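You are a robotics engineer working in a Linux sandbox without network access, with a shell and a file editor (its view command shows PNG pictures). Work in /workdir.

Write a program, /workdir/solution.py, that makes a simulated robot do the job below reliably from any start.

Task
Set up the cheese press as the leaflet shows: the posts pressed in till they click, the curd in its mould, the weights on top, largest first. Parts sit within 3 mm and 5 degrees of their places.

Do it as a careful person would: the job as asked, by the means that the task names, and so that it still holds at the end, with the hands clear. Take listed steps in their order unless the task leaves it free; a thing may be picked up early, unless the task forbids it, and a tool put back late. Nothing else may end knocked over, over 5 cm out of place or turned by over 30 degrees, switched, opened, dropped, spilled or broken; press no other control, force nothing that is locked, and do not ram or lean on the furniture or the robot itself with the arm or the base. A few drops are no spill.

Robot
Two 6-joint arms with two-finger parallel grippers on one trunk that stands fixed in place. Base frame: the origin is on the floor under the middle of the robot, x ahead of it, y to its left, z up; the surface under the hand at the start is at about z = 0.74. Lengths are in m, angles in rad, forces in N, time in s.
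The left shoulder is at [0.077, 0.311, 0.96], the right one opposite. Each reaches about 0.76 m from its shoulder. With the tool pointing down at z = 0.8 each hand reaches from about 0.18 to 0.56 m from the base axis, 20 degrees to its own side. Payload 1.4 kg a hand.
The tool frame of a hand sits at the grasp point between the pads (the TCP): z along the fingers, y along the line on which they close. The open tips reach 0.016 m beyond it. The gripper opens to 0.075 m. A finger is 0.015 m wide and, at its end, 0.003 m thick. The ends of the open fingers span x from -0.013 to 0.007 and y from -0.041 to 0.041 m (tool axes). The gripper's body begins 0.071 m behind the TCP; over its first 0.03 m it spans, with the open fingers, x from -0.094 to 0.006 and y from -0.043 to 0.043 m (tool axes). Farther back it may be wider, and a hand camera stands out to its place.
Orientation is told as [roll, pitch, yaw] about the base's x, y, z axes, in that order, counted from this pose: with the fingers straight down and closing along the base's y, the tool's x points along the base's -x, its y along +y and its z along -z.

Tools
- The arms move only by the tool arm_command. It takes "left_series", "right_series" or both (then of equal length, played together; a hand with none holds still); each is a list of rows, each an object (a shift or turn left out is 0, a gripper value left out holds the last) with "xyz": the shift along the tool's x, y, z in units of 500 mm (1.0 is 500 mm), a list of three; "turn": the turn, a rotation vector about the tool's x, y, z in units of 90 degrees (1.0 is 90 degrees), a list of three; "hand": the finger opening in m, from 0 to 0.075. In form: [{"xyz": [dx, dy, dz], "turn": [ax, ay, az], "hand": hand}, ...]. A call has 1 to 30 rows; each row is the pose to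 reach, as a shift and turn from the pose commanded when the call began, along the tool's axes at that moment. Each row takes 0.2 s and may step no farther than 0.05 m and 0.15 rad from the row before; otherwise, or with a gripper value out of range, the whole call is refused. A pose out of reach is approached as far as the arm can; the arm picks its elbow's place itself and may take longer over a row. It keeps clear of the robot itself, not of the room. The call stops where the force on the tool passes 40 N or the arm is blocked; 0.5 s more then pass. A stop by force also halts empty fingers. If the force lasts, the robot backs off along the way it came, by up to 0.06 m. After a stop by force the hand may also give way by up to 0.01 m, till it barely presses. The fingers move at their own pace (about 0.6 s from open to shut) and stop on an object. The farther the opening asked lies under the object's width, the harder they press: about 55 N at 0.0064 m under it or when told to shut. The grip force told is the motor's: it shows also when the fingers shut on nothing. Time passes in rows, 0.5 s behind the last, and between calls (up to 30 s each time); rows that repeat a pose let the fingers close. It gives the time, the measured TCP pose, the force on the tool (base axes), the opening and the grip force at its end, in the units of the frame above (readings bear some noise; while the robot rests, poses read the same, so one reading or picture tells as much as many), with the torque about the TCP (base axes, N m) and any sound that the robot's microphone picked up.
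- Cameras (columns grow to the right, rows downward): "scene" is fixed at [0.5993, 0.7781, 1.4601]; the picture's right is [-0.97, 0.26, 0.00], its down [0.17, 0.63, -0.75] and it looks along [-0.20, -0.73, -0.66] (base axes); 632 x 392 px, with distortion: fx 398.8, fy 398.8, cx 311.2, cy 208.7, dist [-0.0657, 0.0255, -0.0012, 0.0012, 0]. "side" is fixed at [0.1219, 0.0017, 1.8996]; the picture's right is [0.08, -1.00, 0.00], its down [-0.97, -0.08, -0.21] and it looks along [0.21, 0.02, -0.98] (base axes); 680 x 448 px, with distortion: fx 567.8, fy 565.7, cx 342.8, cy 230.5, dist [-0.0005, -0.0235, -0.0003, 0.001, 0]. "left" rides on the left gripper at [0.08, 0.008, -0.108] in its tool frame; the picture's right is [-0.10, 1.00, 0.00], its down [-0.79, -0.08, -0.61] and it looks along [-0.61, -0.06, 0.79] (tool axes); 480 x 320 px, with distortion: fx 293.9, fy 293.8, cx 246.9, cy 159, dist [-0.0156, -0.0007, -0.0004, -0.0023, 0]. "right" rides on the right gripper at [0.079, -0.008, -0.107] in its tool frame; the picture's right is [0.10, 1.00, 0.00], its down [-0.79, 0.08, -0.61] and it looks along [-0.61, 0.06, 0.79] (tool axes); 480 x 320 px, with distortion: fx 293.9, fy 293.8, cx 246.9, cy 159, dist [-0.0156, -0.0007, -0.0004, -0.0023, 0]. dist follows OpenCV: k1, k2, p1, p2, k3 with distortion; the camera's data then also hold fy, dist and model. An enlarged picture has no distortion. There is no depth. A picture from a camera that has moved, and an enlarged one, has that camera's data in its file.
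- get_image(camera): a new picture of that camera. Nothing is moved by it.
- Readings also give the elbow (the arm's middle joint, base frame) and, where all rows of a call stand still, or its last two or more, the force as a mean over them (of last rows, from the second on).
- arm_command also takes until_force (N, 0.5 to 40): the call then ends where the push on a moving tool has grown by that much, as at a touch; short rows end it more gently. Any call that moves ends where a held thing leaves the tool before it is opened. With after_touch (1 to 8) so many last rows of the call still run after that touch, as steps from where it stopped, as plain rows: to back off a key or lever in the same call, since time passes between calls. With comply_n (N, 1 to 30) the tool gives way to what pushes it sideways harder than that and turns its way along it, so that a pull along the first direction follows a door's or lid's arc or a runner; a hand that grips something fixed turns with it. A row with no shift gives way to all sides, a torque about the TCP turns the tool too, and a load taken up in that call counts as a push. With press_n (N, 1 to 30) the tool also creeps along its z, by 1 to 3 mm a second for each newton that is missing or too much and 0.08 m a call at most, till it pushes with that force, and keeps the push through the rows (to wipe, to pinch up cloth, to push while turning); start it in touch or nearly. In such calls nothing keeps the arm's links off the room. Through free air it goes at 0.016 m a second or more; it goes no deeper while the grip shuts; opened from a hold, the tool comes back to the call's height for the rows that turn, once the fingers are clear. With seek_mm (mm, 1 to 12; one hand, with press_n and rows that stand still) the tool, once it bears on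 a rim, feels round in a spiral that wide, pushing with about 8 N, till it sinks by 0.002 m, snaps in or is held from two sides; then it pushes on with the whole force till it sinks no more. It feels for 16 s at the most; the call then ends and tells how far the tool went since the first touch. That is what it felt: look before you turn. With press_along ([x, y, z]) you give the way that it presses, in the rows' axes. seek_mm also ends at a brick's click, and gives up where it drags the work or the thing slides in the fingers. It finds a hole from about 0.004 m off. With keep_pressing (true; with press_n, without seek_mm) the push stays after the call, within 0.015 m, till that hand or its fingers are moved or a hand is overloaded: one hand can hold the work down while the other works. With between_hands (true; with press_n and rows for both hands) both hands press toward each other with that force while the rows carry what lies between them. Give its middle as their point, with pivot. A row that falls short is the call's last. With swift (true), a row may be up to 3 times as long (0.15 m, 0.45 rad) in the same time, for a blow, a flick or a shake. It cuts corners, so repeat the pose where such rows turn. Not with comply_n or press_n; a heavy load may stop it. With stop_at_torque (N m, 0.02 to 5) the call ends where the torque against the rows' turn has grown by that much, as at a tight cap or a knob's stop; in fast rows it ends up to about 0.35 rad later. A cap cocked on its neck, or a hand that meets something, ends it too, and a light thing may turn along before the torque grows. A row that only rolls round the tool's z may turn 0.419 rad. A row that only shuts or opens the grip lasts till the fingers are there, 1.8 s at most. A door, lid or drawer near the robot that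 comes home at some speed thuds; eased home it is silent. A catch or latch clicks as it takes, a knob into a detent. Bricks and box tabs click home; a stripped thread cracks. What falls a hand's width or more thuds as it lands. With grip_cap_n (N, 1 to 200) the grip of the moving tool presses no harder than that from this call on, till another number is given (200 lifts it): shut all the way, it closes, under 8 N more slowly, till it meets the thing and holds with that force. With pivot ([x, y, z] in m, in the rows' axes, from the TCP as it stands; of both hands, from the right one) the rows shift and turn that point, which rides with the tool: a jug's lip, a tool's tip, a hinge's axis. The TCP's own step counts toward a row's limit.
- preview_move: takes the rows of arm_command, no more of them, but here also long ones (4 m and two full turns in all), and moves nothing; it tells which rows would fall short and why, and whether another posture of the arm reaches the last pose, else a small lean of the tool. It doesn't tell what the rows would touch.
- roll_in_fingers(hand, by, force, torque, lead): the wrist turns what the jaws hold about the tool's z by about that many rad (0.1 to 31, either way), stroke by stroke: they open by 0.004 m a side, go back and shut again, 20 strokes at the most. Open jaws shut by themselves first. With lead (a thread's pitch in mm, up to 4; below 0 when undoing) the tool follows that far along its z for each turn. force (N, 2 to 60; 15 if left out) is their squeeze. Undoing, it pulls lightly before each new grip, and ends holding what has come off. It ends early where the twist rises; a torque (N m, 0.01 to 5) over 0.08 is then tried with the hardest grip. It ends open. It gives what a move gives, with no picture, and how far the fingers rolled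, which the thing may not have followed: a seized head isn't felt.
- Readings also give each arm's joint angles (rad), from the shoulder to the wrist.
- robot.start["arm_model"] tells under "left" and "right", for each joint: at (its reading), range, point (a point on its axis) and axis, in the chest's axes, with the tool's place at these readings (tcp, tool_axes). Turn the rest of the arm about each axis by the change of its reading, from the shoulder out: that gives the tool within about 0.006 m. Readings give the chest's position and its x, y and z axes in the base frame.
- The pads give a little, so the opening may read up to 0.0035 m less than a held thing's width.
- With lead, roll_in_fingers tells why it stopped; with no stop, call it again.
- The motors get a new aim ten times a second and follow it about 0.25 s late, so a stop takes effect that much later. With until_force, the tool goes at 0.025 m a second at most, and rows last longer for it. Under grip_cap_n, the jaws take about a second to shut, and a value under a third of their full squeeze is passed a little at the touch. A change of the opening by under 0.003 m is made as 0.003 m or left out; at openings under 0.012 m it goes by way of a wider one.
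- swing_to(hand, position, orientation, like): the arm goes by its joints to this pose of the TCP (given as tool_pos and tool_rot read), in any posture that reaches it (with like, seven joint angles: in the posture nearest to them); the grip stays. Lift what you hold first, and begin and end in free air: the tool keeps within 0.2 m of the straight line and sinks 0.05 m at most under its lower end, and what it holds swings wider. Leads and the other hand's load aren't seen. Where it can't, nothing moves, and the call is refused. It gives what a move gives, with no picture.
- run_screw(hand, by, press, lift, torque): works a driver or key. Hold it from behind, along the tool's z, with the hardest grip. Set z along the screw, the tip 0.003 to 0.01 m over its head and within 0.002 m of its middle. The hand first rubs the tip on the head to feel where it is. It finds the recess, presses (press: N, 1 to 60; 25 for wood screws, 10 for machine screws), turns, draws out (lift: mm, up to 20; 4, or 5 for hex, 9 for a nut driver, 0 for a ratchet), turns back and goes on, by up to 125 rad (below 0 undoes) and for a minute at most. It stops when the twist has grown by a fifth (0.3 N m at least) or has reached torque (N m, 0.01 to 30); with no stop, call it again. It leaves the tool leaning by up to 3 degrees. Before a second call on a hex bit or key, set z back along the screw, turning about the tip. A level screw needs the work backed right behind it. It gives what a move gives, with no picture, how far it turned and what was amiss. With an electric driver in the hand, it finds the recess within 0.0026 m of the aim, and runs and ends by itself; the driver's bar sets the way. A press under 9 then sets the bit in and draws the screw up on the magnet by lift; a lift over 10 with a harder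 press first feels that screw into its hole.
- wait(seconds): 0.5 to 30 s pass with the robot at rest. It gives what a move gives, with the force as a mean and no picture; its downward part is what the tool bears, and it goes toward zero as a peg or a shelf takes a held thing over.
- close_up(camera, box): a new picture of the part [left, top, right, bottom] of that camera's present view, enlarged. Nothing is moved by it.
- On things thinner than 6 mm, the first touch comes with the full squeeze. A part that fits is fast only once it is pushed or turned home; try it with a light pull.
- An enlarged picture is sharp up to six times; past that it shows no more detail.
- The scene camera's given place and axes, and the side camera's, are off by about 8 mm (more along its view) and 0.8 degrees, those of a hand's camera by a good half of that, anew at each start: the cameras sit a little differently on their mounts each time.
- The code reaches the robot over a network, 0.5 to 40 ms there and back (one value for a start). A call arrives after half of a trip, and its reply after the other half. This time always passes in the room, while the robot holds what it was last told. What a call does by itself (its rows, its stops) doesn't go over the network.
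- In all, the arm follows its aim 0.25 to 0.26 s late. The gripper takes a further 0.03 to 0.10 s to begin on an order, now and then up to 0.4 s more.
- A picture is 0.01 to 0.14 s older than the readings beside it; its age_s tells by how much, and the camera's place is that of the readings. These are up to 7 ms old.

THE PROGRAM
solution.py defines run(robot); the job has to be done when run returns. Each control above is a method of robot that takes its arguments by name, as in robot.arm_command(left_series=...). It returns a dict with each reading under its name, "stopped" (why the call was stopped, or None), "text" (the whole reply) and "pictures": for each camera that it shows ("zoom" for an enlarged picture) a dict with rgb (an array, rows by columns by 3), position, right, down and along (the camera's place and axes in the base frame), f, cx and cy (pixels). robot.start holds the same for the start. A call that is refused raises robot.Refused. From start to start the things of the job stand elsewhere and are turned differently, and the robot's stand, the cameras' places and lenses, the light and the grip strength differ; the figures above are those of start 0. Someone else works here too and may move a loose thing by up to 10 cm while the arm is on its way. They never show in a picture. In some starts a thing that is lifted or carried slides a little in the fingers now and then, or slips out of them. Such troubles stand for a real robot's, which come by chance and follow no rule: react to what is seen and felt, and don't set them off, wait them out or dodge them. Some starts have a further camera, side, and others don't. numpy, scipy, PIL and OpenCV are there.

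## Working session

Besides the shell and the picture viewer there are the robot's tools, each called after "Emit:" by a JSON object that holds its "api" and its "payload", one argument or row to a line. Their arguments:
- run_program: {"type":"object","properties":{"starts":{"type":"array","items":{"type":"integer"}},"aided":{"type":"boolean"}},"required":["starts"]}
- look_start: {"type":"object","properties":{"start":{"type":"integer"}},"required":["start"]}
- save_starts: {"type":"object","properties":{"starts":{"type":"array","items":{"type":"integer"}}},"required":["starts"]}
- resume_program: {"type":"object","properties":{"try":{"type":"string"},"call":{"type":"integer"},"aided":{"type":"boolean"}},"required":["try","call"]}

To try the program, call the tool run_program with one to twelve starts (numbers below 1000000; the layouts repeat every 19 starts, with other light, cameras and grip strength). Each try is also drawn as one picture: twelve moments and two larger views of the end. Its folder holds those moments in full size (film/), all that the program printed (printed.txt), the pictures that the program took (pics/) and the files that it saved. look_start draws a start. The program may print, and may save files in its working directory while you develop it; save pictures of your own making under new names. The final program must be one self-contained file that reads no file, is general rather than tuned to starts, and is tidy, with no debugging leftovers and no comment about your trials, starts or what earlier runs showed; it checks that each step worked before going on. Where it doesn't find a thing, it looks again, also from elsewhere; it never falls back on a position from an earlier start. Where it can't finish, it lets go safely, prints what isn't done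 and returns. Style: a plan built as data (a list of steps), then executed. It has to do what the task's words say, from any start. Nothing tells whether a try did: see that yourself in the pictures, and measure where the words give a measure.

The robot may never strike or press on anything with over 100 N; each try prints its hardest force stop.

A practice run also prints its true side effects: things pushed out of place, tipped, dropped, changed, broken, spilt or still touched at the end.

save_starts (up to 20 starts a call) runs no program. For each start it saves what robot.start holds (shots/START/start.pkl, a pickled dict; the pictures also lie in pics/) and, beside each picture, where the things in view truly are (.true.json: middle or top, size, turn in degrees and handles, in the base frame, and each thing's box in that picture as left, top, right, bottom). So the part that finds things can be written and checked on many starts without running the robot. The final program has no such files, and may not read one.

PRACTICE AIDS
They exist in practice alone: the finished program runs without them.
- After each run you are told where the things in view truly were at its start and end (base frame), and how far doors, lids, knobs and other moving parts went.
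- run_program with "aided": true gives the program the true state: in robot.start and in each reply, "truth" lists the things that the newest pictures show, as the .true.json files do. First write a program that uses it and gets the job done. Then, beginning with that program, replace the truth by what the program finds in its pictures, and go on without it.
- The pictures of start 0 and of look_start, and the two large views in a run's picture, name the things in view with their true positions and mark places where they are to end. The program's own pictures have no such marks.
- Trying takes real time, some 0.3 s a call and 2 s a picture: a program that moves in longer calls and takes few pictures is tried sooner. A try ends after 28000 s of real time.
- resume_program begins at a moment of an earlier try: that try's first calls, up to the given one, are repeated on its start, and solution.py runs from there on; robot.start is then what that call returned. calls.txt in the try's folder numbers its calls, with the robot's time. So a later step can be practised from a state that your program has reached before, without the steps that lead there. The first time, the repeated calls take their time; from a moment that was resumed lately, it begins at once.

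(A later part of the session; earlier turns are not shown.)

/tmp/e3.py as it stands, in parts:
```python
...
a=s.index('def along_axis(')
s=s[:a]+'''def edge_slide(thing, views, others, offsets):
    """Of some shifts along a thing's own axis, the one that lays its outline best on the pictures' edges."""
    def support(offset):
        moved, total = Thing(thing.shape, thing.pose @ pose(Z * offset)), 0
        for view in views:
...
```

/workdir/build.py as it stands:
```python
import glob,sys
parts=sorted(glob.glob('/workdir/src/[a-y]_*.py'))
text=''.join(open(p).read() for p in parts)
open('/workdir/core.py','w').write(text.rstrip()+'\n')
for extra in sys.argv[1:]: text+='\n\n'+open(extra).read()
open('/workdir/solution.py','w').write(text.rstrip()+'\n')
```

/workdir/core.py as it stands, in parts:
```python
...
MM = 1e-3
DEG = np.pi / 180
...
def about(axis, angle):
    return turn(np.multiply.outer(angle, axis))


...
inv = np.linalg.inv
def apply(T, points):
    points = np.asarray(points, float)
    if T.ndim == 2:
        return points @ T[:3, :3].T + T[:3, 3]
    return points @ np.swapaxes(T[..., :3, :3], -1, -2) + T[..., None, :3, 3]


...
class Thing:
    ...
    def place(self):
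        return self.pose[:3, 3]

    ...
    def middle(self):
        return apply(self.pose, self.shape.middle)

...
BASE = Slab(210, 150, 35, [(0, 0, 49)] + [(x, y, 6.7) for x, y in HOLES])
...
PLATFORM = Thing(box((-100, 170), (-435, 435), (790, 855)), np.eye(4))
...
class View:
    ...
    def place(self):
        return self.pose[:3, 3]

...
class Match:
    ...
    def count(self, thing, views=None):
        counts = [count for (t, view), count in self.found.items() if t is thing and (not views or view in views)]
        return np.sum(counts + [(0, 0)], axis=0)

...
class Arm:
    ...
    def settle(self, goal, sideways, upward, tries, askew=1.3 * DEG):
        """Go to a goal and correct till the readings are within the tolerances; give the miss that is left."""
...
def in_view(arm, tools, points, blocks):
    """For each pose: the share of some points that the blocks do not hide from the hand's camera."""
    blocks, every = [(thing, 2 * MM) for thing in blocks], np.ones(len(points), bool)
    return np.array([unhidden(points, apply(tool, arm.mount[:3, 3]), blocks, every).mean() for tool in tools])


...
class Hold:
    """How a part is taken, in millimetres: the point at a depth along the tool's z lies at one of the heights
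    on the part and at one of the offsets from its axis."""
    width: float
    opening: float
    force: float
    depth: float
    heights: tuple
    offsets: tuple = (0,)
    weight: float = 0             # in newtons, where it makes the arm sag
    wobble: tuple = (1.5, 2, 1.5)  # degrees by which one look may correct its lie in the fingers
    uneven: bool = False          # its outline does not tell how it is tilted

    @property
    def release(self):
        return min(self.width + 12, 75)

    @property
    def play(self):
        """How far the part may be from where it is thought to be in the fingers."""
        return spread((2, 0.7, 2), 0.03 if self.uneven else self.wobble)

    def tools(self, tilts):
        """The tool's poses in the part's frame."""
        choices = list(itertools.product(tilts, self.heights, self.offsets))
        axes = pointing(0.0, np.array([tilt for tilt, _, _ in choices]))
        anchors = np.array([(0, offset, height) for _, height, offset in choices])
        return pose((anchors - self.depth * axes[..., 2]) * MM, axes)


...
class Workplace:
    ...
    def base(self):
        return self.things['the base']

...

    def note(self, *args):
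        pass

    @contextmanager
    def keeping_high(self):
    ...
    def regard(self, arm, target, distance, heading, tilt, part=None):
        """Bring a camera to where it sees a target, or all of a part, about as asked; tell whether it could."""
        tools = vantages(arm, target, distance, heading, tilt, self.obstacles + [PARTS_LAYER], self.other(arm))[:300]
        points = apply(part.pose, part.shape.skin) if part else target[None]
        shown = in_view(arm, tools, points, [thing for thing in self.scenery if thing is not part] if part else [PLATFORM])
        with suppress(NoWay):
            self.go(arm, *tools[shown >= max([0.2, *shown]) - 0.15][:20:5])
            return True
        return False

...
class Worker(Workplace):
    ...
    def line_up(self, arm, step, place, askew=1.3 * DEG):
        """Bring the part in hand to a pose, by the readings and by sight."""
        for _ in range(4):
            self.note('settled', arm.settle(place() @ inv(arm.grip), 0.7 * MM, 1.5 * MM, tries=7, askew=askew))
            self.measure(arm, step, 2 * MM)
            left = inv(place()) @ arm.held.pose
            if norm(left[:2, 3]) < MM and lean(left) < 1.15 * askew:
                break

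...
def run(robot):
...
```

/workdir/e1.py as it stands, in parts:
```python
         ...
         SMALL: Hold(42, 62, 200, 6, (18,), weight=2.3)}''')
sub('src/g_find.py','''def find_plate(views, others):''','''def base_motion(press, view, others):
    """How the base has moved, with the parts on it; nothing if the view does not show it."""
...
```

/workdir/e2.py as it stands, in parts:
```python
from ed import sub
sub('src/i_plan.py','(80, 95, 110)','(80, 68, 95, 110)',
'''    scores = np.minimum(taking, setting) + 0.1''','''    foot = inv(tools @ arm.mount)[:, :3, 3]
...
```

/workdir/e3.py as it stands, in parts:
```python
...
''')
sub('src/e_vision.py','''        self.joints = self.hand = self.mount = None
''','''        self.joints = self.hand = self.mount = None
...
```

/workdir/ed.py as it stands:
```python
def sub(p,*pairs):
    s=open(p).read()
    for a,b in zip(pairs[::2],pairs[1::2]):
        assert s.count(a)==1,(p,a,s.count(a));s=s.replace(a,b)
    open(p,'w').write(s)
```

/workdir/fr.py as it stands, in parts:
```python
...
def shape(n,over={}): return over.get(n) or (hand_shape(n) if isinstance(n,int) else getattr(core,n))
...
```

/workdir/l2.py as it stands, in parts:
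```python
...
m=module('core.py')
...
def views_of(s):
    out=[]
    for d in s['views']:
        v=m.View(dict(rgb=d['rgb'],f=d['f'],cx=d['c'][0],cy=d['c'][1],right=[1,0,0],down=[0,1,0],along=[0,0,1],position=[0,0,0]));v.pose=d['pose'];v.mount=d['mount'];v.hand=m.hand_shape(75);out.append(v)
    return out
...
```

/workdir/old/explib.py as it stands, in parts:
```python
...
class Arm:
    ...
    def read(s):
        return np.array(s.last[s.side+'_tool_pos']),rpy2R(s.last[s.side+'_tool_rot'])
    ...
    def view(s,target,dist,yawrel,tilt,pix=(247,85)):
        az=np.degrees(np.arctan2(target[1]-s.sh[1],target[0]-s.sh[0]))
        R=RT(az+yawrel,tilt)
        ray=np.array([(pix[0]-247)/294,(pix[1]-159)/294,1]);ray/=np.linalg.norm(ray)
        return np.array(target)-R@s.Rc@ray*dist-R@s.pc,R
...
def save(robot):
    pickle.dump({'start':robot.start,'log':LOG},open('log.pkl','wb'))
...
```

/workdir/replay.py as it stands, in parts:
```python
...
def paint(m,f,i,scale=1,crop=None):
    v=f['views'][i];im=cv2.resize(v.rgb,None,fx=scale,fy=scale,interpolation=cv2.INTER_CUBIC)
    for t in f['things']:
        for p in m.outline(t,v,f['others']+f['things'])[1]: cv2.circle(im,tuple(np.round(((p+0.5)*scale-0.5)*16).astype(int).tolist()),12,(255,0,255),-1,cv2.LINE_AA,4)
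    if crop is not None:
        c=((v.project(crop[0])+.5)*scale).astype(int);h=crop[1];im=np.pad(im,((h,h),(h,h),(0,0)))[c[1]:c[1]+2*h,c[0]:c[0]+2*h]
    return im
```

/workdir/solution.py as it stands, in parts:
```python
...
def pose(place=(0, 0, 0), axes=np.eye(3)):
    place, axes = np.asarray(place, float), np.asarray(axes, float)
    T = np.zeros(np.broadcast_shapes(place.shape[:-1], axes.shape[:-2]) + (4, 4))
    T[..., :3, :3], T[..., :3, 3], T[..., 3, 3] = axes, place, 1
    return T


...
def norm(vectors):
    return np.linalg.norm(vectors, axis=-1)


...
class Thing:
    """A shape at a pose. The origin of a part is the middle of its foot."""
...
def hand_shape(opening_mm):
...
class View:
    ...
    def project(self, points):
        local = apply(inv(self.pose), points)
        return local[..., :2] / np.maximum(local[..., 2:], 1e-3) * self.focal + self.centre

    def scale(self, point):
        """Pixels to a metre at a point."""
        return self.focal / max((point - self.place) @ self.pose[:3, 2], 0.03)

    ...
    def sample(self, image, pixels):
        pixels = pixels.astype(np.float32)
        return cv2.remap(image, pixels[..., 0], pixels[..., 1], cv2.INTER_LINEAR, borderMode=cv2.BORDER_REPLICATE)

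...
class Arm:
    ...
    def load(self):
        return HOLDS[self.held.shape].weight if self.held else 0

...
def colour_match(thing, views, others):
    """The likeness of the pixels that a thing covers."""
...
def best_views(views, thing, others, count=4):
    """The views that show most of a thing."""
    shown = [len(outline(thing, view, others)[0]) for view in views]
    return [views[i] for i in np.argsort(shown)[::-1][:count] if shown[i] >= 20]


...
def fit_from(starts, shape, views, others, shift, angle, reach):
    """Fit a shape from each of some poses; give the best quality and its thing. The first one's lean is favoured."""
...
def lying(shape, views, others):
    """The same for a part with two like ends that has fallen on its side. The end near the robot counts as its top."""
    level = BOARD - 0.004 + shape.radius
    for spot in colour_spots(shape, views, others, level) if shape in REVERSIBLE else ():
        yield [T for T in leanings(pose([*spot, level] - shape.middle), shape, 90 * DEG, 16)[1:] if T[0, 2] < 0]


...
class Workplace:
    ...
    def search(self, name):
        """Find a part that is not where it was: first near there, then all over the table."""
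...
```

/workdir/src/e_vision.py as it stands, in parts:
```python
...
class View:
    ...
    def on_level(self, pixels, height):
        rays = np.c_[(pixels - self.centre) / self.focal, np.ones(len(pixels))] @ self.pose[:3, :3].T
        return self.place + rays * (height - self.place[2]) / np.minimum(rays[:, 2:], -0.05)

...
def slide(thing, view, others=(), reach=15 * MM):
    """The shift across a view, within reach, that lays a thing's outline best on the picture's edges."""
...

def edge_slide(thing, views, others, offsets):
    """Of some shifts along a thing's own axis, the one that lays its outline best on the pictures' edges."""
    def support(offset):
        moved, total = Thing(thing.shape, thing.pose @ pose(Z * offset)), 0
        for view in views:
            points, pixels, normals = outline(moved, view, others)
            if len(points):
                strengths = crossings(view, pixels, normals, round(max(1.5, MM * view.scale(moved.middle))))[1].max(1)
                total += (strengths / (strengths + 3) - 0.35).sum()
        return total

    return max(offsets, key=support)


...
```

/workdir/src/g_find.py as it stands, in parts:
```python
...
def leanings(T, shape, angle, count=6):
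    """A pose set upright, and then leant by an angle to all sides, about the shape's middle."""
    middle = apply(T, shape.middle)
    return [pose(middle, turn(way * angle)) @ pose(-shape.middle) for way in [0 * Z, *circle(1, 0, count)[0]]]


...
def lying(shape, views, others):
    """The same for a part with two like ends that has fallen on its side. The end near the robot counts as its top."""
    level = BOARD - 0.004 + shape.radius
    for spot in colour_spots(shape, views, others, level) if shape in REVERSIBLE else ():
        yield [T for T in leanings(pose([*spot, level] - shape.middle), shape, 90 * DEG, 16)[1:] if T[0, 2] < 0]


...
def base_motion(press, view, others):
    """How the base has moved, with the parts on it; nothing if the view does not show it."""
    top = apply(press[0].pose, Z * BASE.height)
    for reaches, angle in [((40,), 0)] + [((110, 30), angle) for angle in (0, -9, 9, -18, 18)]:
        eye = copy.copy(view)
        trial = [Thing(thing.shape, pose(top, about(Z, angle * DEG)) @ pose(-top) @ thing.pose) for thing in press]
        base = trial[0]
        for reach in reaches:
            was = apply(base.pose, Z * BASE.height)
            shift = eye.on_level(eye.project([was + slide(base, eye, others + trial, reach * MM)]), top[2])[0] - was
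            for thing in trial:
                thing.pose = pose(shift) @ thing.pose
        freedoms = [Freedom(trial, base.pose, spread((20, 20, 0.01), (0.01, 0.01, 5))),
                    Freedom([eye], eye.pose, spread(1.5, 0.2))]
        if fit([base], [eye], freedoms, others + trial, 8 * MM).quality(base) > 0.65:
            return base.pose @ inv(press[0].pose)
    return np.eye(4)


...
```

```bash
cd /workdir && for d in runs/034_*; do cp solution.py $d/sol.py; done; sed -i 's/N0+330/N0+420/' l4.py; OMP_NUM_THREADS=1 python l4.py runs/034_start{180,189} && cat > l6.py <<'E'
from l2 import *
import re
rows=[]
for s in (180,189):
    d=pickle.load(open(f'snaps/lay_034_start{s}.pkl','rb'));V={k:views_of(dict(views=[v]))[0] for k,v in d['V'].items()}
    for k,v in V.items(): v.hand=m.hand_shape(round(d['V'][k]['open']*1e3))
    others=[m.PLATFORM]+[m.Thing(getattr(m,a),T) for k,(a,T) in d['things'].items() if k not in('the pusher','the curd','the follower')]
    n=int(re.search(r'#(\d+) searched the pusher',d['notes']).group(1))
    tr=[t for t in d['V'][n]['truth'] if 'pusher' in t['name']][0]
    vs=[V[k] for k in V if n-5<=k<=n];c=np.array(tr['centre']);print(s,c*1e3,tr['yaw'])
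    for v in vs:
        t=v.sample(v.tones,v.project(c[None]+[[0,0,.015],[.005,0,.015],[0,.005,.015]])[None])[0];print('   tones',t[:,1],np.log(t[:,0]/t[:,1])*100,np.log(t[:,2]/t[:,1])*100)
    best=None
    for starts in m.lying(m.PUSHER,vs,others):
        g=m.Thing(m.PUSHER,starts[0]);ch=m.best_views(vs,g,others)
        if not ch: continue
        R=[m.fit_from([T],m.PUSHER,ch,others,(6,6,4),7,7*m.MM) for T in starts]
        q,t=max(R,key=lambda r:r[0])
        print('  ',g.middle*1e3,len(ch),np.array([r[0] for r in R])*100,t.middle*1e3,t.pose[:3,2]*10,'col %.2f'%m.colour_match(t,ch,others))
        if best is None or m.norm(t.middle-c)<m.norm(best.middle-c): best=t
    f=dict(views=vs,things=[best],others=others)
    rows.append(np.hstack([cv2.resize(paint(m,f,i,2,(c,int(vs[i].scale(c)*.1))),(250,250)) for i in range(3)]))
Image.fromarray(np.vstack(rows)).save('v/a.png')
E
OMP_NUM_THREADS=1 python l6.py
```

```text
runs/034_start189 99
runs/034_start180 115
180 [389. 353. 768.] -158.0
   tones [147. 137. 143.] [ 8. 12.  9.] [-4. -7. -5.]
   tones [133. 131. 130.] [10. 11. 10.] [-6. -6. -7.]
   tones [121. 125. 121.] [12. 13. 12.] [-8. -9. -8.]
   [ 270. -120.  765.] 1 [21. 18. 28. 23. 24. 12. 15. 17.] [ 273. -121.  767.] [-8.  6. -0.] col 0.08
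   [408. 362. 765.] 3 [36. 32. 28. 31. 40. 38. 24. 26.] [410. 360. 772.] [-10.  -1.   1.] col 0.41
   [243. -60. 765.] 1 [32. 33. 25. 42. 41. 35. 27. 27.] [237. -61. 766.] [-10.   2.  -0.] col 0.28
   [460. 455. 765.] 1 [70. 21. 18. 29. 29. 19. 28. 35.] [459. 447. 763.] [-0. 10. -0.] col 0.58
   [583.  22. 765.] 2 [25. 29. 35. 25. 25. 11. 30. 31.] [583.  14. 770.] [-8.  7.  0.] col 0.16
189 [478. 289. 768.] 22.0
   tones [152. 159. 152.] [ 9.  9. 10.] [-7. -7. -9.]
   tones [143. 159. 146.] [9. 6. 8.] [-6. -4. -6.]
   tones [133. 140. 133.] [10. 11. 10.] [ -8. -10.  -9.]
   [ 368. -108.  765.] 1 [20. 10. 11. 21. 24. 14. 14. 14.] [ 373. -111.  768.] [-10.  -2.   1.] col 0.39
   [ 353. -318.  765.] 1 [31. 29. 16. 37. 30. 22. 14. 25.] [ 346. -317.  767.] [-10.   1.   1.] col 0.17
   [ 333. -215.  765.] 1 [18. 24. 21. 19. 18. 20. 19. 30.] [ 325. -215.  765.] [ -2. -10.   0.] col 0.15
   [488. 310. 765.] 3 [17. 15. 20. 19. 21. 18. 23. 16.] [490. 306. 767.] [-6. -8.  1.] col 0.34
   [550. 405. 765.] 1 [69. 30. 22. 25. 40. 16. 22. 49.] [555. 400. 765.] [-0. 10. -0.] col 0.54
```

View /workdir/v/a.png

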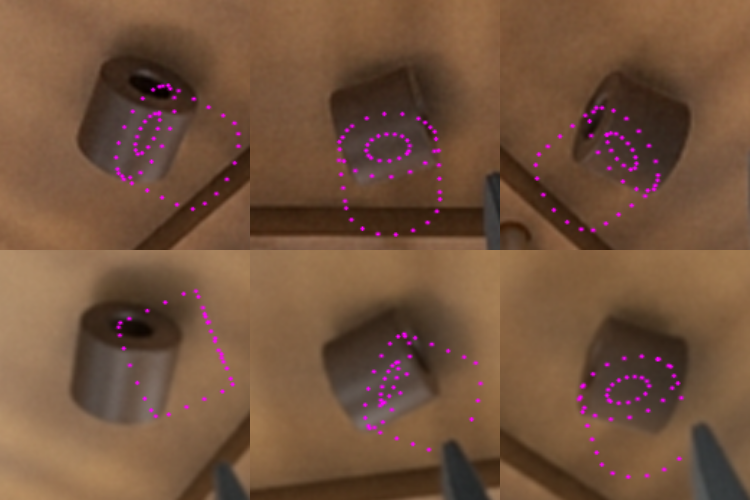

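```bash
cd /workdir && cat > p1.py <<'E'
from ed import sub
sub('src/e_vision.py',
'''def edge_slide(''','''def level_slide(thing, view, others, reach):
    """The level shift that does the same."""
    slid = thing.middle + slide(thing, view, others, reach)
    return view.on_level(view.project([slid]), thing.middle[2])[0] - thing.middle


def edge_slide(''')
sub('src/g_find.py',
'''            was = apply(base.pose, Z * BASE.height)
            shift = eye.on_level(eye.project([was + slide(base, eye, others + trial, reach * MM)]), top[2])[0] - was
''','''            shift = level_slide(base, eye, others + trial, reach * MM)
''',
'''        yield [T for T in leanings(pose([*spot, level] - shape.middle), shape, 90 * DEG, 16)[1:] if T[0, 2] < 0]
''','''        turned = leanings(pose([*spot, level] - shape.middle), shape, 90 * DEG, 16)[1:]
        guesses = [Thing(shape, T) for T in turned if T[0, 2] < 0]
        chosen = best_views(views, guesses[0], others)
        if len(chosen) > 1:
            yield [pose(level_slide(guess, chosen[0], others, 28 * MM)) @ guess.pose for guess in guesses]
''')
E
PYTHONPATH=. python p1.py && python build.py && OMP_NUM_THREADS=1 python l6.py | grep -v tones;  OMP_NUM_THREADS=1 python l2.py snaps/stock_032_start158.pkl | grep lying
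```

```text
180 [389. 353. 768.] -158.0
   [388. 360. 765.] 3 [85. 84. 32. 37. 50. 48. 21. 28.] [391. 357. 767.] [-4.  9.  0.] col 0.48
   [582.   8. 765.] 2 [30. 32. 38. 33. 37. 30. 40. 48.] [600.   4. 765.] [-4. -9.  2.] col 0.17
189 [478. 289. 768.] 22.0
   [475. 292. 765.] 3 [84. 83. 33. 29. 47. 46. 45. 25.] [476. 292. 765.] [-4.  9. -0.] col 0.52
     lying (array([ 316., -342.,  766.]), 89, array([-9., -4.])) 2.7s
     lying (array([ 317., -341.,  767.]), 90, array([-9., -4.])) 4.7s
     lying (array([ 315., -341.,  769.]), 90, array([-9., -4.])) 6.2s
     lying (array([ 316., -341.,  767.]), 89, array([-9., -4.])) 8.9s
```

```bash
cd /workdir && awk 'length>120{print FILENAME":"FNR": "length}' src/*.py; cat src/d_kinematics.py src/h_calibrate.py; sed -n 1,180p src/b_shapes.py; python -m pyflakes core.py 2>&1 | head; python -m pycodestyle --version 2>&1 | head -1
```

```text
src/h_calibrate.py:25: 121
src/h_calibrate.py:63: 123
src/j_job.py:140: 123
# ---------------------------------------------------------------- kinematics
# Joint angles: swivel, shoulder, elbow, wrist pitch, wrist yaw, roll.

SHOULDER_OFFSET, UPPER_ARM, FOREARM, WRIST_LINK = 0.02, 0.264, 0.25224, 0.074
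FOREARM_BEND = 0.24017
WRIST_TO_TCP = np.array([0.044, 0, 0.1663])
FINGERS_DOWN = np.diag([-1.0, 1, -1])
JOINT_RANGE = np.array([(-2.5, 2.5), (-1.53, 2.05), (0.45, 3.05), (-1.535, 1.535), (-1.535, 1.535), (-2.059, 2.059)])
STIFFNESS = np.array([80, 75, 68, 12, 12, 12])  # N m / rad


def forward(axis, q):
    """The tool's pose and the places of shoulder, elbow, forearm's end and wrist, for an arm on this swivel axis."""
    swivel, shoulder, elbow, wrist, yaw, roll = np.moveaxis(q, -1, 0)
    pitch = shoulder + elbow + wrist - np.pi
    outward = np.stack([np.cos(swivel), np.sin(swivel), 0 * swivel], -1)
    chain = [axis + SHOULDER_OFFSET * outward]
    for length, angle in ((UPPER_ARM, shoulder), (FOREARM, shoulder + elbow - FOREARM_BEND), (-WRIST_LINK, pitch)):
        chain.append(chain[-1] + length * (np.sin(angle)[..., None] * outward + np.cos(angle)[..., None] * Z))
    axes = about(Z, swivel) @ about(Y, pitch) @ about(X, yaw) @ about(Z, roll) @ FINGERS_DOWN
    return pose(chain[-1] + axes @ WRIST_TO_TCP, axes), np.stack(chain, -2)


def backward(axis, T):
    """The joint angles for a pose of the tool. The elbow is straight where the pose is too far."""
    wrist = T[..., :3, 3] - T[..., :3, :3] @ WRIST_TO_TCP - axis
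    swivel = np.arctan2(wrist[..., 1], wrist[..., 0])
    M = about(Z, -swivel) @ T[..., :3, :3] @ FINGERS_DOWN
    pitch = np.arctan2(M[..., 0, 2], M[..., 2, 2])
    out = norm(wrist[..., :2]) - SHOULDER_OFFSET + WRIST_LINK * np.sin(pitch)
    up = wrist[..., 2] + WRIST_LINK * np.cos(pitch)
    bend = np.arccos(np.clip((out ** 2 + up ** 2 - UPPER_ARM ** 2 - FOREARM ** 2) / (2 * UPPER_ARM * FOREARM), -1, 1))
    shoulder = np.arctan2(out, up) - np.arctan2(FOREARM * np.sin(bend), UPPER_ARM + FOREARM * np.cos(bend))
    elbow = bend + FOREARM_BEND
    return np.stack([swivel, shoulder, elbow, pitch + np.pi - shoulder - elbow,
                     -np.arcsin(np.clip(M[..., 1, 2], -1, 1)), np.arctan2(M[..., 1, 0], M[..., 1, 1])], -1)


def give(q, force):
    """How far each soft joint gives while the tool presses straight down with a force."""
    rises = forward(0 * Z, q[..., None, :] + 1e-4 * np.eye(6))[0][..., 2, 3] - forward(0 * Z, q)[0][..., None, 2, 3]
    return -force * rises / 1e-4 / STIFFNESS


def leeway(q):
    """How far the joint nearest to a limit is from it; below zero where one is past it.
    A nearly straight elbow counts as nearer, as it has little reach left to give."""
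    return np.minimum((q - JOINT_RANGE[:, 0]) * [1, 1, 0.25, 1, 1, 1], JOINT_RANGE[:, 1] - q).min(-1)


def pointing(heading, tilt):
    """The tool's axes with the fingers tilted from straight down toward a heading."""
    return about(Z, heading) @ about(Y, -tilt) @ FINGERS_DOWN


def sagged(q, errors):
    """The true joint angles at these readings; errors holds six offsets and the wrist's give under the hand."""
    pitch = q[..., 1:4].sum(-1) - np.pi
    return q + errors[:6] - np.multiply.outer(np.sin(pitch) * errors[6], np.eye(6)[3])


# ---------------------------------------------------------------- calibration

# How far off an arm's joints, its camera's mount and its stand are likely to be.
ARM_DOUBT = np.r_[np.array([0.3, 0.7, 0.8, 2.5, 2.5, 2.5, 0.3]) * DEG, spread(3.5, 0.35),
                  spread((10, 5, 3), (0.6, 0.9, 0.4))]


@dataclass
class Sighting:
    """Where a camera was seen to be: in the base's frame, or in the tool's frame if there are no joint angles."""
    arm: Arm
    joints: np.ndarray
    camera: np.ndarray
    whitening: np.ndarray


def whitening(information, slop):
    return np.linalg.cholesky(inv(4 * inv(information) + np.diag(slop ** 2))).T


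def sight_base(arm, view, expected):
    """Measure a camera's pose against the base, which is looked for as expected and then by its holes."""
    guesses = hole_patterns(view, BASE.height, TABLE + BASE.height)[:5]
    if expected is not None:
        guesses = [expected] + [T if T[:3, 0] @ expected[:3, 0] > 0 else T @ pose(axes=about(Z, np.pi)) for T in guesses]
    for guess, reach in itertools.product(guesses, (6 * MM, 14 * MM)):
        base = Thing(BASE, guess)
        base.pose = pose(slide(base, view, reach=2 * reach)) @ base.pose
        fit([base], [view], [loose(base, 15, 3)], [PLATFORM], reach)
        match = fit([base], [view], [Freedom([view], view.pose, spread(30, 5))], [PLATFORM], 1.5 * MM)
        camera = inv(base.pose) @ view.pose
        arm.locate(view)
        if match.quality(base) > 0.72 and match.count(base)[0] > 70:
            return Sighting(arm, view.joints, camera, whitening(match.information, spread(0.6, 0.08)))
    return None


def sight_fingers(arm, views):
    """Measure a camera's pose against its own open fingers, in a blend of views that blurs all else."""
    view = copy.copy(views[0])
    view.tones, view.pose, view.hand = np.mean([view.tones for view in views], axis=0), arm.mount, None
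    fingers = Thing(OPEN_FINGERS, np.eye(4))
    view.pose = pose(-slide(fingers, view, reach=8 * MM)) @ view.pose
    match = fit([fingers], [view], [Freedom([view], view.pose, spread(10, 0.5))], reach=2 * MM)
    if match.quality(fingers) < 0.6:
        return None
    return Sighting(arm, None, view.pose, whitening(match.information, spread(0.3, 0.05)))


def calibrate(arms, sightings):
    """Set the arms' joint errors and camera mounts so that they agree with the sightings; give the base's pose."""
    def adopt(values):
        for arm, own in zip(arms, values[3:].reshape(len(arms), -1)):
            arm.errors, arm.mount = own[:7], nudged(arm.told_mount, own[7:13])
            arm.stand = nudged(pose(arm.axis), own[13:]) @ pose(-arm.axis)
        return pose([*values[:2], TABLE], about(Z, values[2]))

    def misses(values):
        base, cameras = adopt(values), []
        for arm in arms:
            joints = np.reshape([s.joints for s in sightings if s.arm is arm and s.joints is not None], (-1, 6))
            tools = iter(inv(base) @ arm.tool_at(joints) if len(joints) else ())
            cameras += [(s, arm.mount if s.joints is None else next(tools) @ arm.mount) for s in sightings if s.arm is arm]
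        offs = np.array([inv(s.camera) @ camera for s, camera in cameras])
        offs = np.c_[offs[:, :3, 3], Rotation.from_matrix(offs[:, :3, :3]).as_rotvec()]
        seen = np.array([s.whitening @ off for (s, _), off in zip(cameras, offs)])
        return np.r_[(seen / (1 + (norm(seen)[:, None] / 6) ** 2) ** 0.25).ravel(), values[3:] / doubts[3:]]

    some = sightings[0]
    base = some.arm.tool_at(some.joints) @ some.arm.mount @ inv(some.camera)
    doubts = np.r_[0.01, 0.01, 0.03, np.tile(ARM_DOUBT, len(arms))]
    start = np.concatenate([[*base[:2, 3], np.arctan2(base[1, 0], base[0, 0])]]
                           + [np.r_[arm.errors, gap(arm.mount, arm.told_mount),
                                    gap(arm.stand @ pose(arm.axis), pose(arm.axis))] for arm in arms])
    return adopt(least_squares(misses, start, x_scale=doubts, ftol=1e-4, max_nfev=30).x)


# ---------------------------------------------------------------- shapes
# Each shape gives its edges as seen from an eye (points and tangents), tells
# which points it hides from an eye, and how far points are from its surface.

def circle(radius, height, count, centre=(0, 0)):
    angle = (np.arange(count) + 0.5) * 2 * np.pi / count
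    outward = np.c_[np.cos(angle), np.sin(angle), np.zeros(count)]
    return outward * radius + [*centre, height], outward


def line(start, end, step):
    count = max(1, round(norm(end - start) / step))
    along = (np.arange(count)[:, None] + 0.5) / count
    return start + along * (end - start), np.tile((end - start) / norm(end - start), (count, 1))


def joined(edges):
    edges = list(edges) or [(np.zeros((0, 3)), np.zeros((0, 3)))]
    return [np.concatenate(column) for column in zip(*edges)]


class Convex:
    """The hull of some corners."""

    def __init__(self, corners):
        self.corners = np.array(corners, float) * MM
        faces = np.unique(ConvexHull(self.corners).equations.round(7), axis=0)
        self.normals, self.offsets = faces[:, :3], faces[:, 3]
        self.middle = (self.corners.min(0) + self.corners.max(0)) / 2
        self.size = norm(self.corners - self.middle).max()

    def hides(self, points, eye, margin):
        near = points @ self.normals.T + self.offsets - margin
        far = self.normals @ eye + self.offsets - margin
        with np.errstate(divide='ignore', invalid='ignore'):
            crossing = near / (near - far)
        enters = np.where((near > 0) & (far <= 0), crossing, 0).max(1)
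        leaves = np.where((near <= 0) & (far > 0), crossing, 1).min(1)
        return (enters < leaves) & ~((near > 0) & (far > 0)).any(1)

    def distance(self, points):
        return (points @ self.normals.T + self.offsets).max(-1)


def box(x, y, z):
    return Convex(list(itertools.product(x, y, z)))


class Slab(Convex):
    """A flat block with round holes (x, y, radius) in its top."""

    def __init__(self, length, width, height, holes=()):
        super().__init__(list(itertools.product((-length / 2, length / 2), (-width / 2, width / 2), (0, height))))
        self.holes = np.reshape(holes, (-1, 3)) * MM
        self.height = height * MM
        self.rim = np.array([(1, 1, 1), (-1, 1, 1), (-1, -1, 1), (1, -1, 1)]) * [length / 2, width / 2, height] * MM
        rim = joined(self.sides(15 * MM))[0]
        self.skin = np.vstack([rim, rim * [1, 1, 0], rim * [0.5, 0.5, 0]])

    def sides(self, step):
        return [line(a, b, step) for a, b in zip(self.rim, np.roll(self.rim, 1, axis=0))]

    def edges(self, eye, step):
        found = self.sides(1.5 * step)
        for x, y, radius in self.holes:
            points, outward = circle(radius, self.height, max(20, int(2 * np.pi * radius / step)), (x, y))
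            found.append((points, np.cross(Z, outward)))
        return joined(found)

    def distance(self, points):
        beyond = np.abs(points - self.middle) - (self.rim[0] - self.middle)
        return norm(np.maximum(beyond, 0)) + np.minimum(beyond.max(-1), 0)


class Lathe:
    """A round body. Its profile (radius, height) runs from the underside outward, up and back in;
    the corners numbered in creases show as lines even where they are not on the silhouette."""

    def __init__(self, profile, creases=()):
        self.profile, self.creases = np.array(profile, float) * MM, creases
        steps = np.diff(self.profile, axis=0)
        self.lengths = norm(steps)
        self.runs = steps / self.lengths[:, None]
        self.normals = self.runs[:, ::-1] * [1, -1]
        self.radius, self.height = self.profile.max(0)
        self.middle, self.size = Z * self.height / 2, np.hypot(self.radius, self.height / 2)
        levels = np.linspace(0, self.height, 2 + int(self.height / 0.02))
        self.skin = np.vstack([circle(self.radius, level, 4 + int(self.radius / 0.003))[0] for level in levels])

    def edges(self, eye, step):
        found = []
        for i, (radius, height) in list(enumerate(self.profile))[1:-1]:
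            points, outward = circle(radius, height, max(16, int(2 * np.pi * radius / step)))
            before, after = (n[0] * (outward @ eye - radius) + n[1] * (eye[2] - height) > 0
                             for n in self.normals[i - 1:i + 1])
            convex = self.runs[i - 1] @ self.normals[i] > 0
            shown = ((before != after) & convex) | (before & after & (i in self.creases))
            found.append((points[shown], np.cross(Z, outward[shown])))
        for start, end, normal in zip(self.profile, self.profile[1:], self.normals):
            if normal[0] < 0.2 or norm(end - start) < step / 2:
                continue
            cosine = (start[0] - normal[1] * (eye[2] - start[1]) / normal[0]) / (norm(eye[:2]) + 1e-9)
            if abs(cosine) < 1:
                for angle in np.arctan2(eye[1], eye[0]) + np.array([-1, 1]) * np.arccos(cosine):
                    plane = np.array([[np.cos(angle), np.sin(angle), 0], Z])
                    found.append(line(start @ plane, end @ plane, step))
        return joined(found)

    def hides(self, points, eye, margin):
        depth = norm(eye - points)[:, None]
        way = (eye - points) / depth
        start = self.profile[:-1] + self.normals * margin
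        flat = np.abs(self.normals[:, 0]) < 1e-6
        slope = -self.normals[:, 1] / np.where(flat, 1, self.normals[:, 0])
        pp, pw, ww = ((a[:, :2] * b[:, :2]).sum(1)[:, None] for a, b in ((points, points), (points, way), (way, way)))
        r0, r1 = start[:, 0] + slope * (points[:, 2:] - start[:, 1]), slope * way[:, 2:]
        a, b, c = ww - r1 * r1, pw - r0 * r1, pp - r0 * r0
        hidden = np.zeros(len(points), bool)
        with np.errstate(divide='ignore', invalid='ignore'):
            for sign in (-1, 1):
                t = np.where(flat, (start[:, 1] - points[:, 2:]) / way[:, 2:], (sign * np.sqrt(b * b - a * c) - b) / a)
                radius = np.sqrt(pp + 2 * t * pw + t * t * ww) - start[:, 0]
                height = points[:, 2:] + t * way[:, 2:] - start[:, 1]
                along = radius * self.runs[:, 0] + height * self.runs[:, 1]
                off = radius * self.normals[:, 0] + height * self.normals[:, 1]
                within = (along > -margin) & (along < self.lengths + margin) & (np.abs(off) < 1e-5)
                hidden |= (within & (t > 0.4 * MM) & (t < depth)).any(1)
        return hidden

    def distance(self, points):
        radius, height = norm(points[..., :2]), points[..., 2]
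        least, inside = np.inf, False
        for (r, z), (dr, dz), length in zip(self.profile, self.runs, self.lengths):
            along = np.clip((radius - r) * dr + (height - z) * dz, 0, length)
            least = np.minimum(least, np.hypot(radius - r - along * dr, height - z - along * dz))
            if dz:
                inside = inside ^ (((z > height) != (z + length * dz > height)) & (radius < r + (height - z) * dr / dz))
        return np.where(inside, -least, least)


class Wire:
    """Bare edges that hide nothing."""

    def __init__(self, *lines):
        self.lines = [np.array(points, float) * MM for points in lines]
        self.middle = np.vstack(self.lines).mean(0)

    def edges(self, eye, step):
        return joined(line(a, b, step) for points in self.lines for a, b in zip(points, points[1:]))

    def hides(self, points, eye, margin):
        return np.zeros(len(points), bool)


class Group:
    """Shapes fixed to each other, each given with its offset."""

    def __init__(self, *members):
        self.members = [(shape, np.array(offset, float) * MM) for shape, offset in members]
        balls = np.array([(*(shape.middle + offset), shape.size) for shape, offset in self.members])
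        self.middle = balls[:, :3].mean(0)
        self.size = (norm(balls[:, :3] - self.middle) + balls[:, 3]).max()

    @property
    def skin(self):
        return np.vstack([shape.skin + offset for shape, offset in self.members])

    def edges(self, eye, step):
        found = [(shape.edges(eye - offset, step), offset) for shape, offset in self.members]
        return joined((points + offset, tangents) for (points, tangents), offset in found)

    def hides(self, points, eye, margin):
        return np.any([shape.hides(points - offset, eye - offset, margin) for shape, offset in self.members], axis=0)

    def distance(self, points):
        return np.min([shape.distance(points - offset) for shape, offset in self.members], axis=0)


@dataclass(eq=False)
class Thing:
python3.13: No module named pyflakes
python3.13: No module named pycodestyle
```

```bash
cd /workdir && cat > p1.py <<'E'
from ed import sub
sub('src/h_calibrate.py',
'''        guesses = [expected] + [T if T[:3, 0] @ expected[:3, 0] > 0 else T @ pose(axes=about(Z, np.pi)) for T in guesses]
''','''        half_turn = pose(axes=about(Z, np.pi))
        guesses = [expected] + [T if T[:3, 0] @ expected[:3, 0] > 0 else T @ half_turn for T in guesses]
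''',
'''            joints = np.reshape([s.joints for s in sightings if s.arm is arm and s.joints is not None], (-1, 6))
''','''            own = [s for s in sightings if s.arm is arm]
            joints = np.reshape([s.joints for s in own if s.joints is not None], (-1, 6))
''',
'''next(tools) @ arm.mount) for s in sightings if s.arm is arm]''','''next(tools) @ arm.mount) for s in own]''')
sub('src/j_job.py',
'''        shown = in_view(arm, tools, points, [thing for thing in self.scenery if thing is not part] if part else [PLATFORM])
''','''        blocks = [thing for thing in self.scenery if thing is not part] if part else [PLATFORM]
        shown = in_view(arm, tools, points, blocks)
''',
'''            self.note('settled', arm.settle(place() @ inv(arm.grip), 0.7 * MM, 1.5 * MM, tries=7, askew=askew))
''','''            arm.settle(place() @ inv(arm.grip), 0.7 * MM, 1.5 * MM, tries=7, askew=askew)
''')
sub('src/i_plan.py',
'''    weight: float = 0             # in newtons, where it makes the arm sag
    wobble: tuple = (1.5, 2, 1.5)  # degrees by which one look may correct its lie in the fingers
    uneven: bool = False          # its outline does not tell how it is tilted
''','''    weight: float = 0              # in newtons, where it makes the arm sag
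    wobble: tuple = (1.5, 2, 1.5)  # degrees by which one look may correct its lie in the fingers
    uneven: bool = False           # its outline does not tell how it is tilted
''')
E
PYTHONPATH=. python p1.py && cat > final.py <<'E'
import subprocess,re,ast,collections
subprocess.run(['python','/workdir/build.py'],check=True)
s=open('/workdir/core.py').read()
s=s.replace("    def note(self, *args):\n        pass\n\n","")
s=re.sub(r"^ *(self|worker)\.note\(.*\)\n","",s,flags=re.M)
assert 'note' not in s
t=ast.parse(s)
used=collections.Counter([n.id for n in ast.walk(t) if isinstance(n,ast.Name) and isinstance(n.ctx,ast.Load)]+[n.attr for n in ast.walk(t) if isinstance(n,ast.Attribute) and isinstance(n.ctx,ast.Load)])
defs=[n.name for n in ast.walk(t) if isinstance(n,(ast.FunctionDef,ast.ClassDef))]+[n.id for n in ast.walk(t) if isinstance(n,ast.Name) and isinstance(n.ctx,ast.Store)]+[n.attr for n in ast.walk(t) if isinstance(n,ast.Attribute) and isinstance(n.ctx,ast.Store)]+[(a.asname or a.name) for n in ast.walk(t) if isinstance(n,(ast.Import,ast.ImportFrom)) for a in n.names]
print('unused:',sorted({d for d in defs if not used[d]}-{'__init__','__str__','run','_'}))
for f in ast.walk(t):
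    if isinstance(f,ast.FunctionDef):
        L={n.id for n in ast.walk(f) if isinstance(n,ast.Name) and isinstance(n.ctx,ast.Load)}
        S={n.id for n in ast.walk(f) if isinstance(n,ast.Name) and isinstance(n.ctx,ast.Store)}|{a.arg for a in f.args.args}
        if S-L-{'_','self'}: print(' in',f.name,S-L-{'_','self'})
print('long:',[i+1 for i,l in enumerate(s.split('\n')) if len(l)>120],'lines',s.count('\n'))
open('/workdir/solution.py','w').write(s)
E
python final.py && python -c "import solution" && cp -r src old/src_035
```

```text
unused: []
 in edges {'eye'}
 in edges {'eye'}
 in hides {'margin', 'eye'}
 in outlook {'obstacles'}
long: [] lines 2158
```

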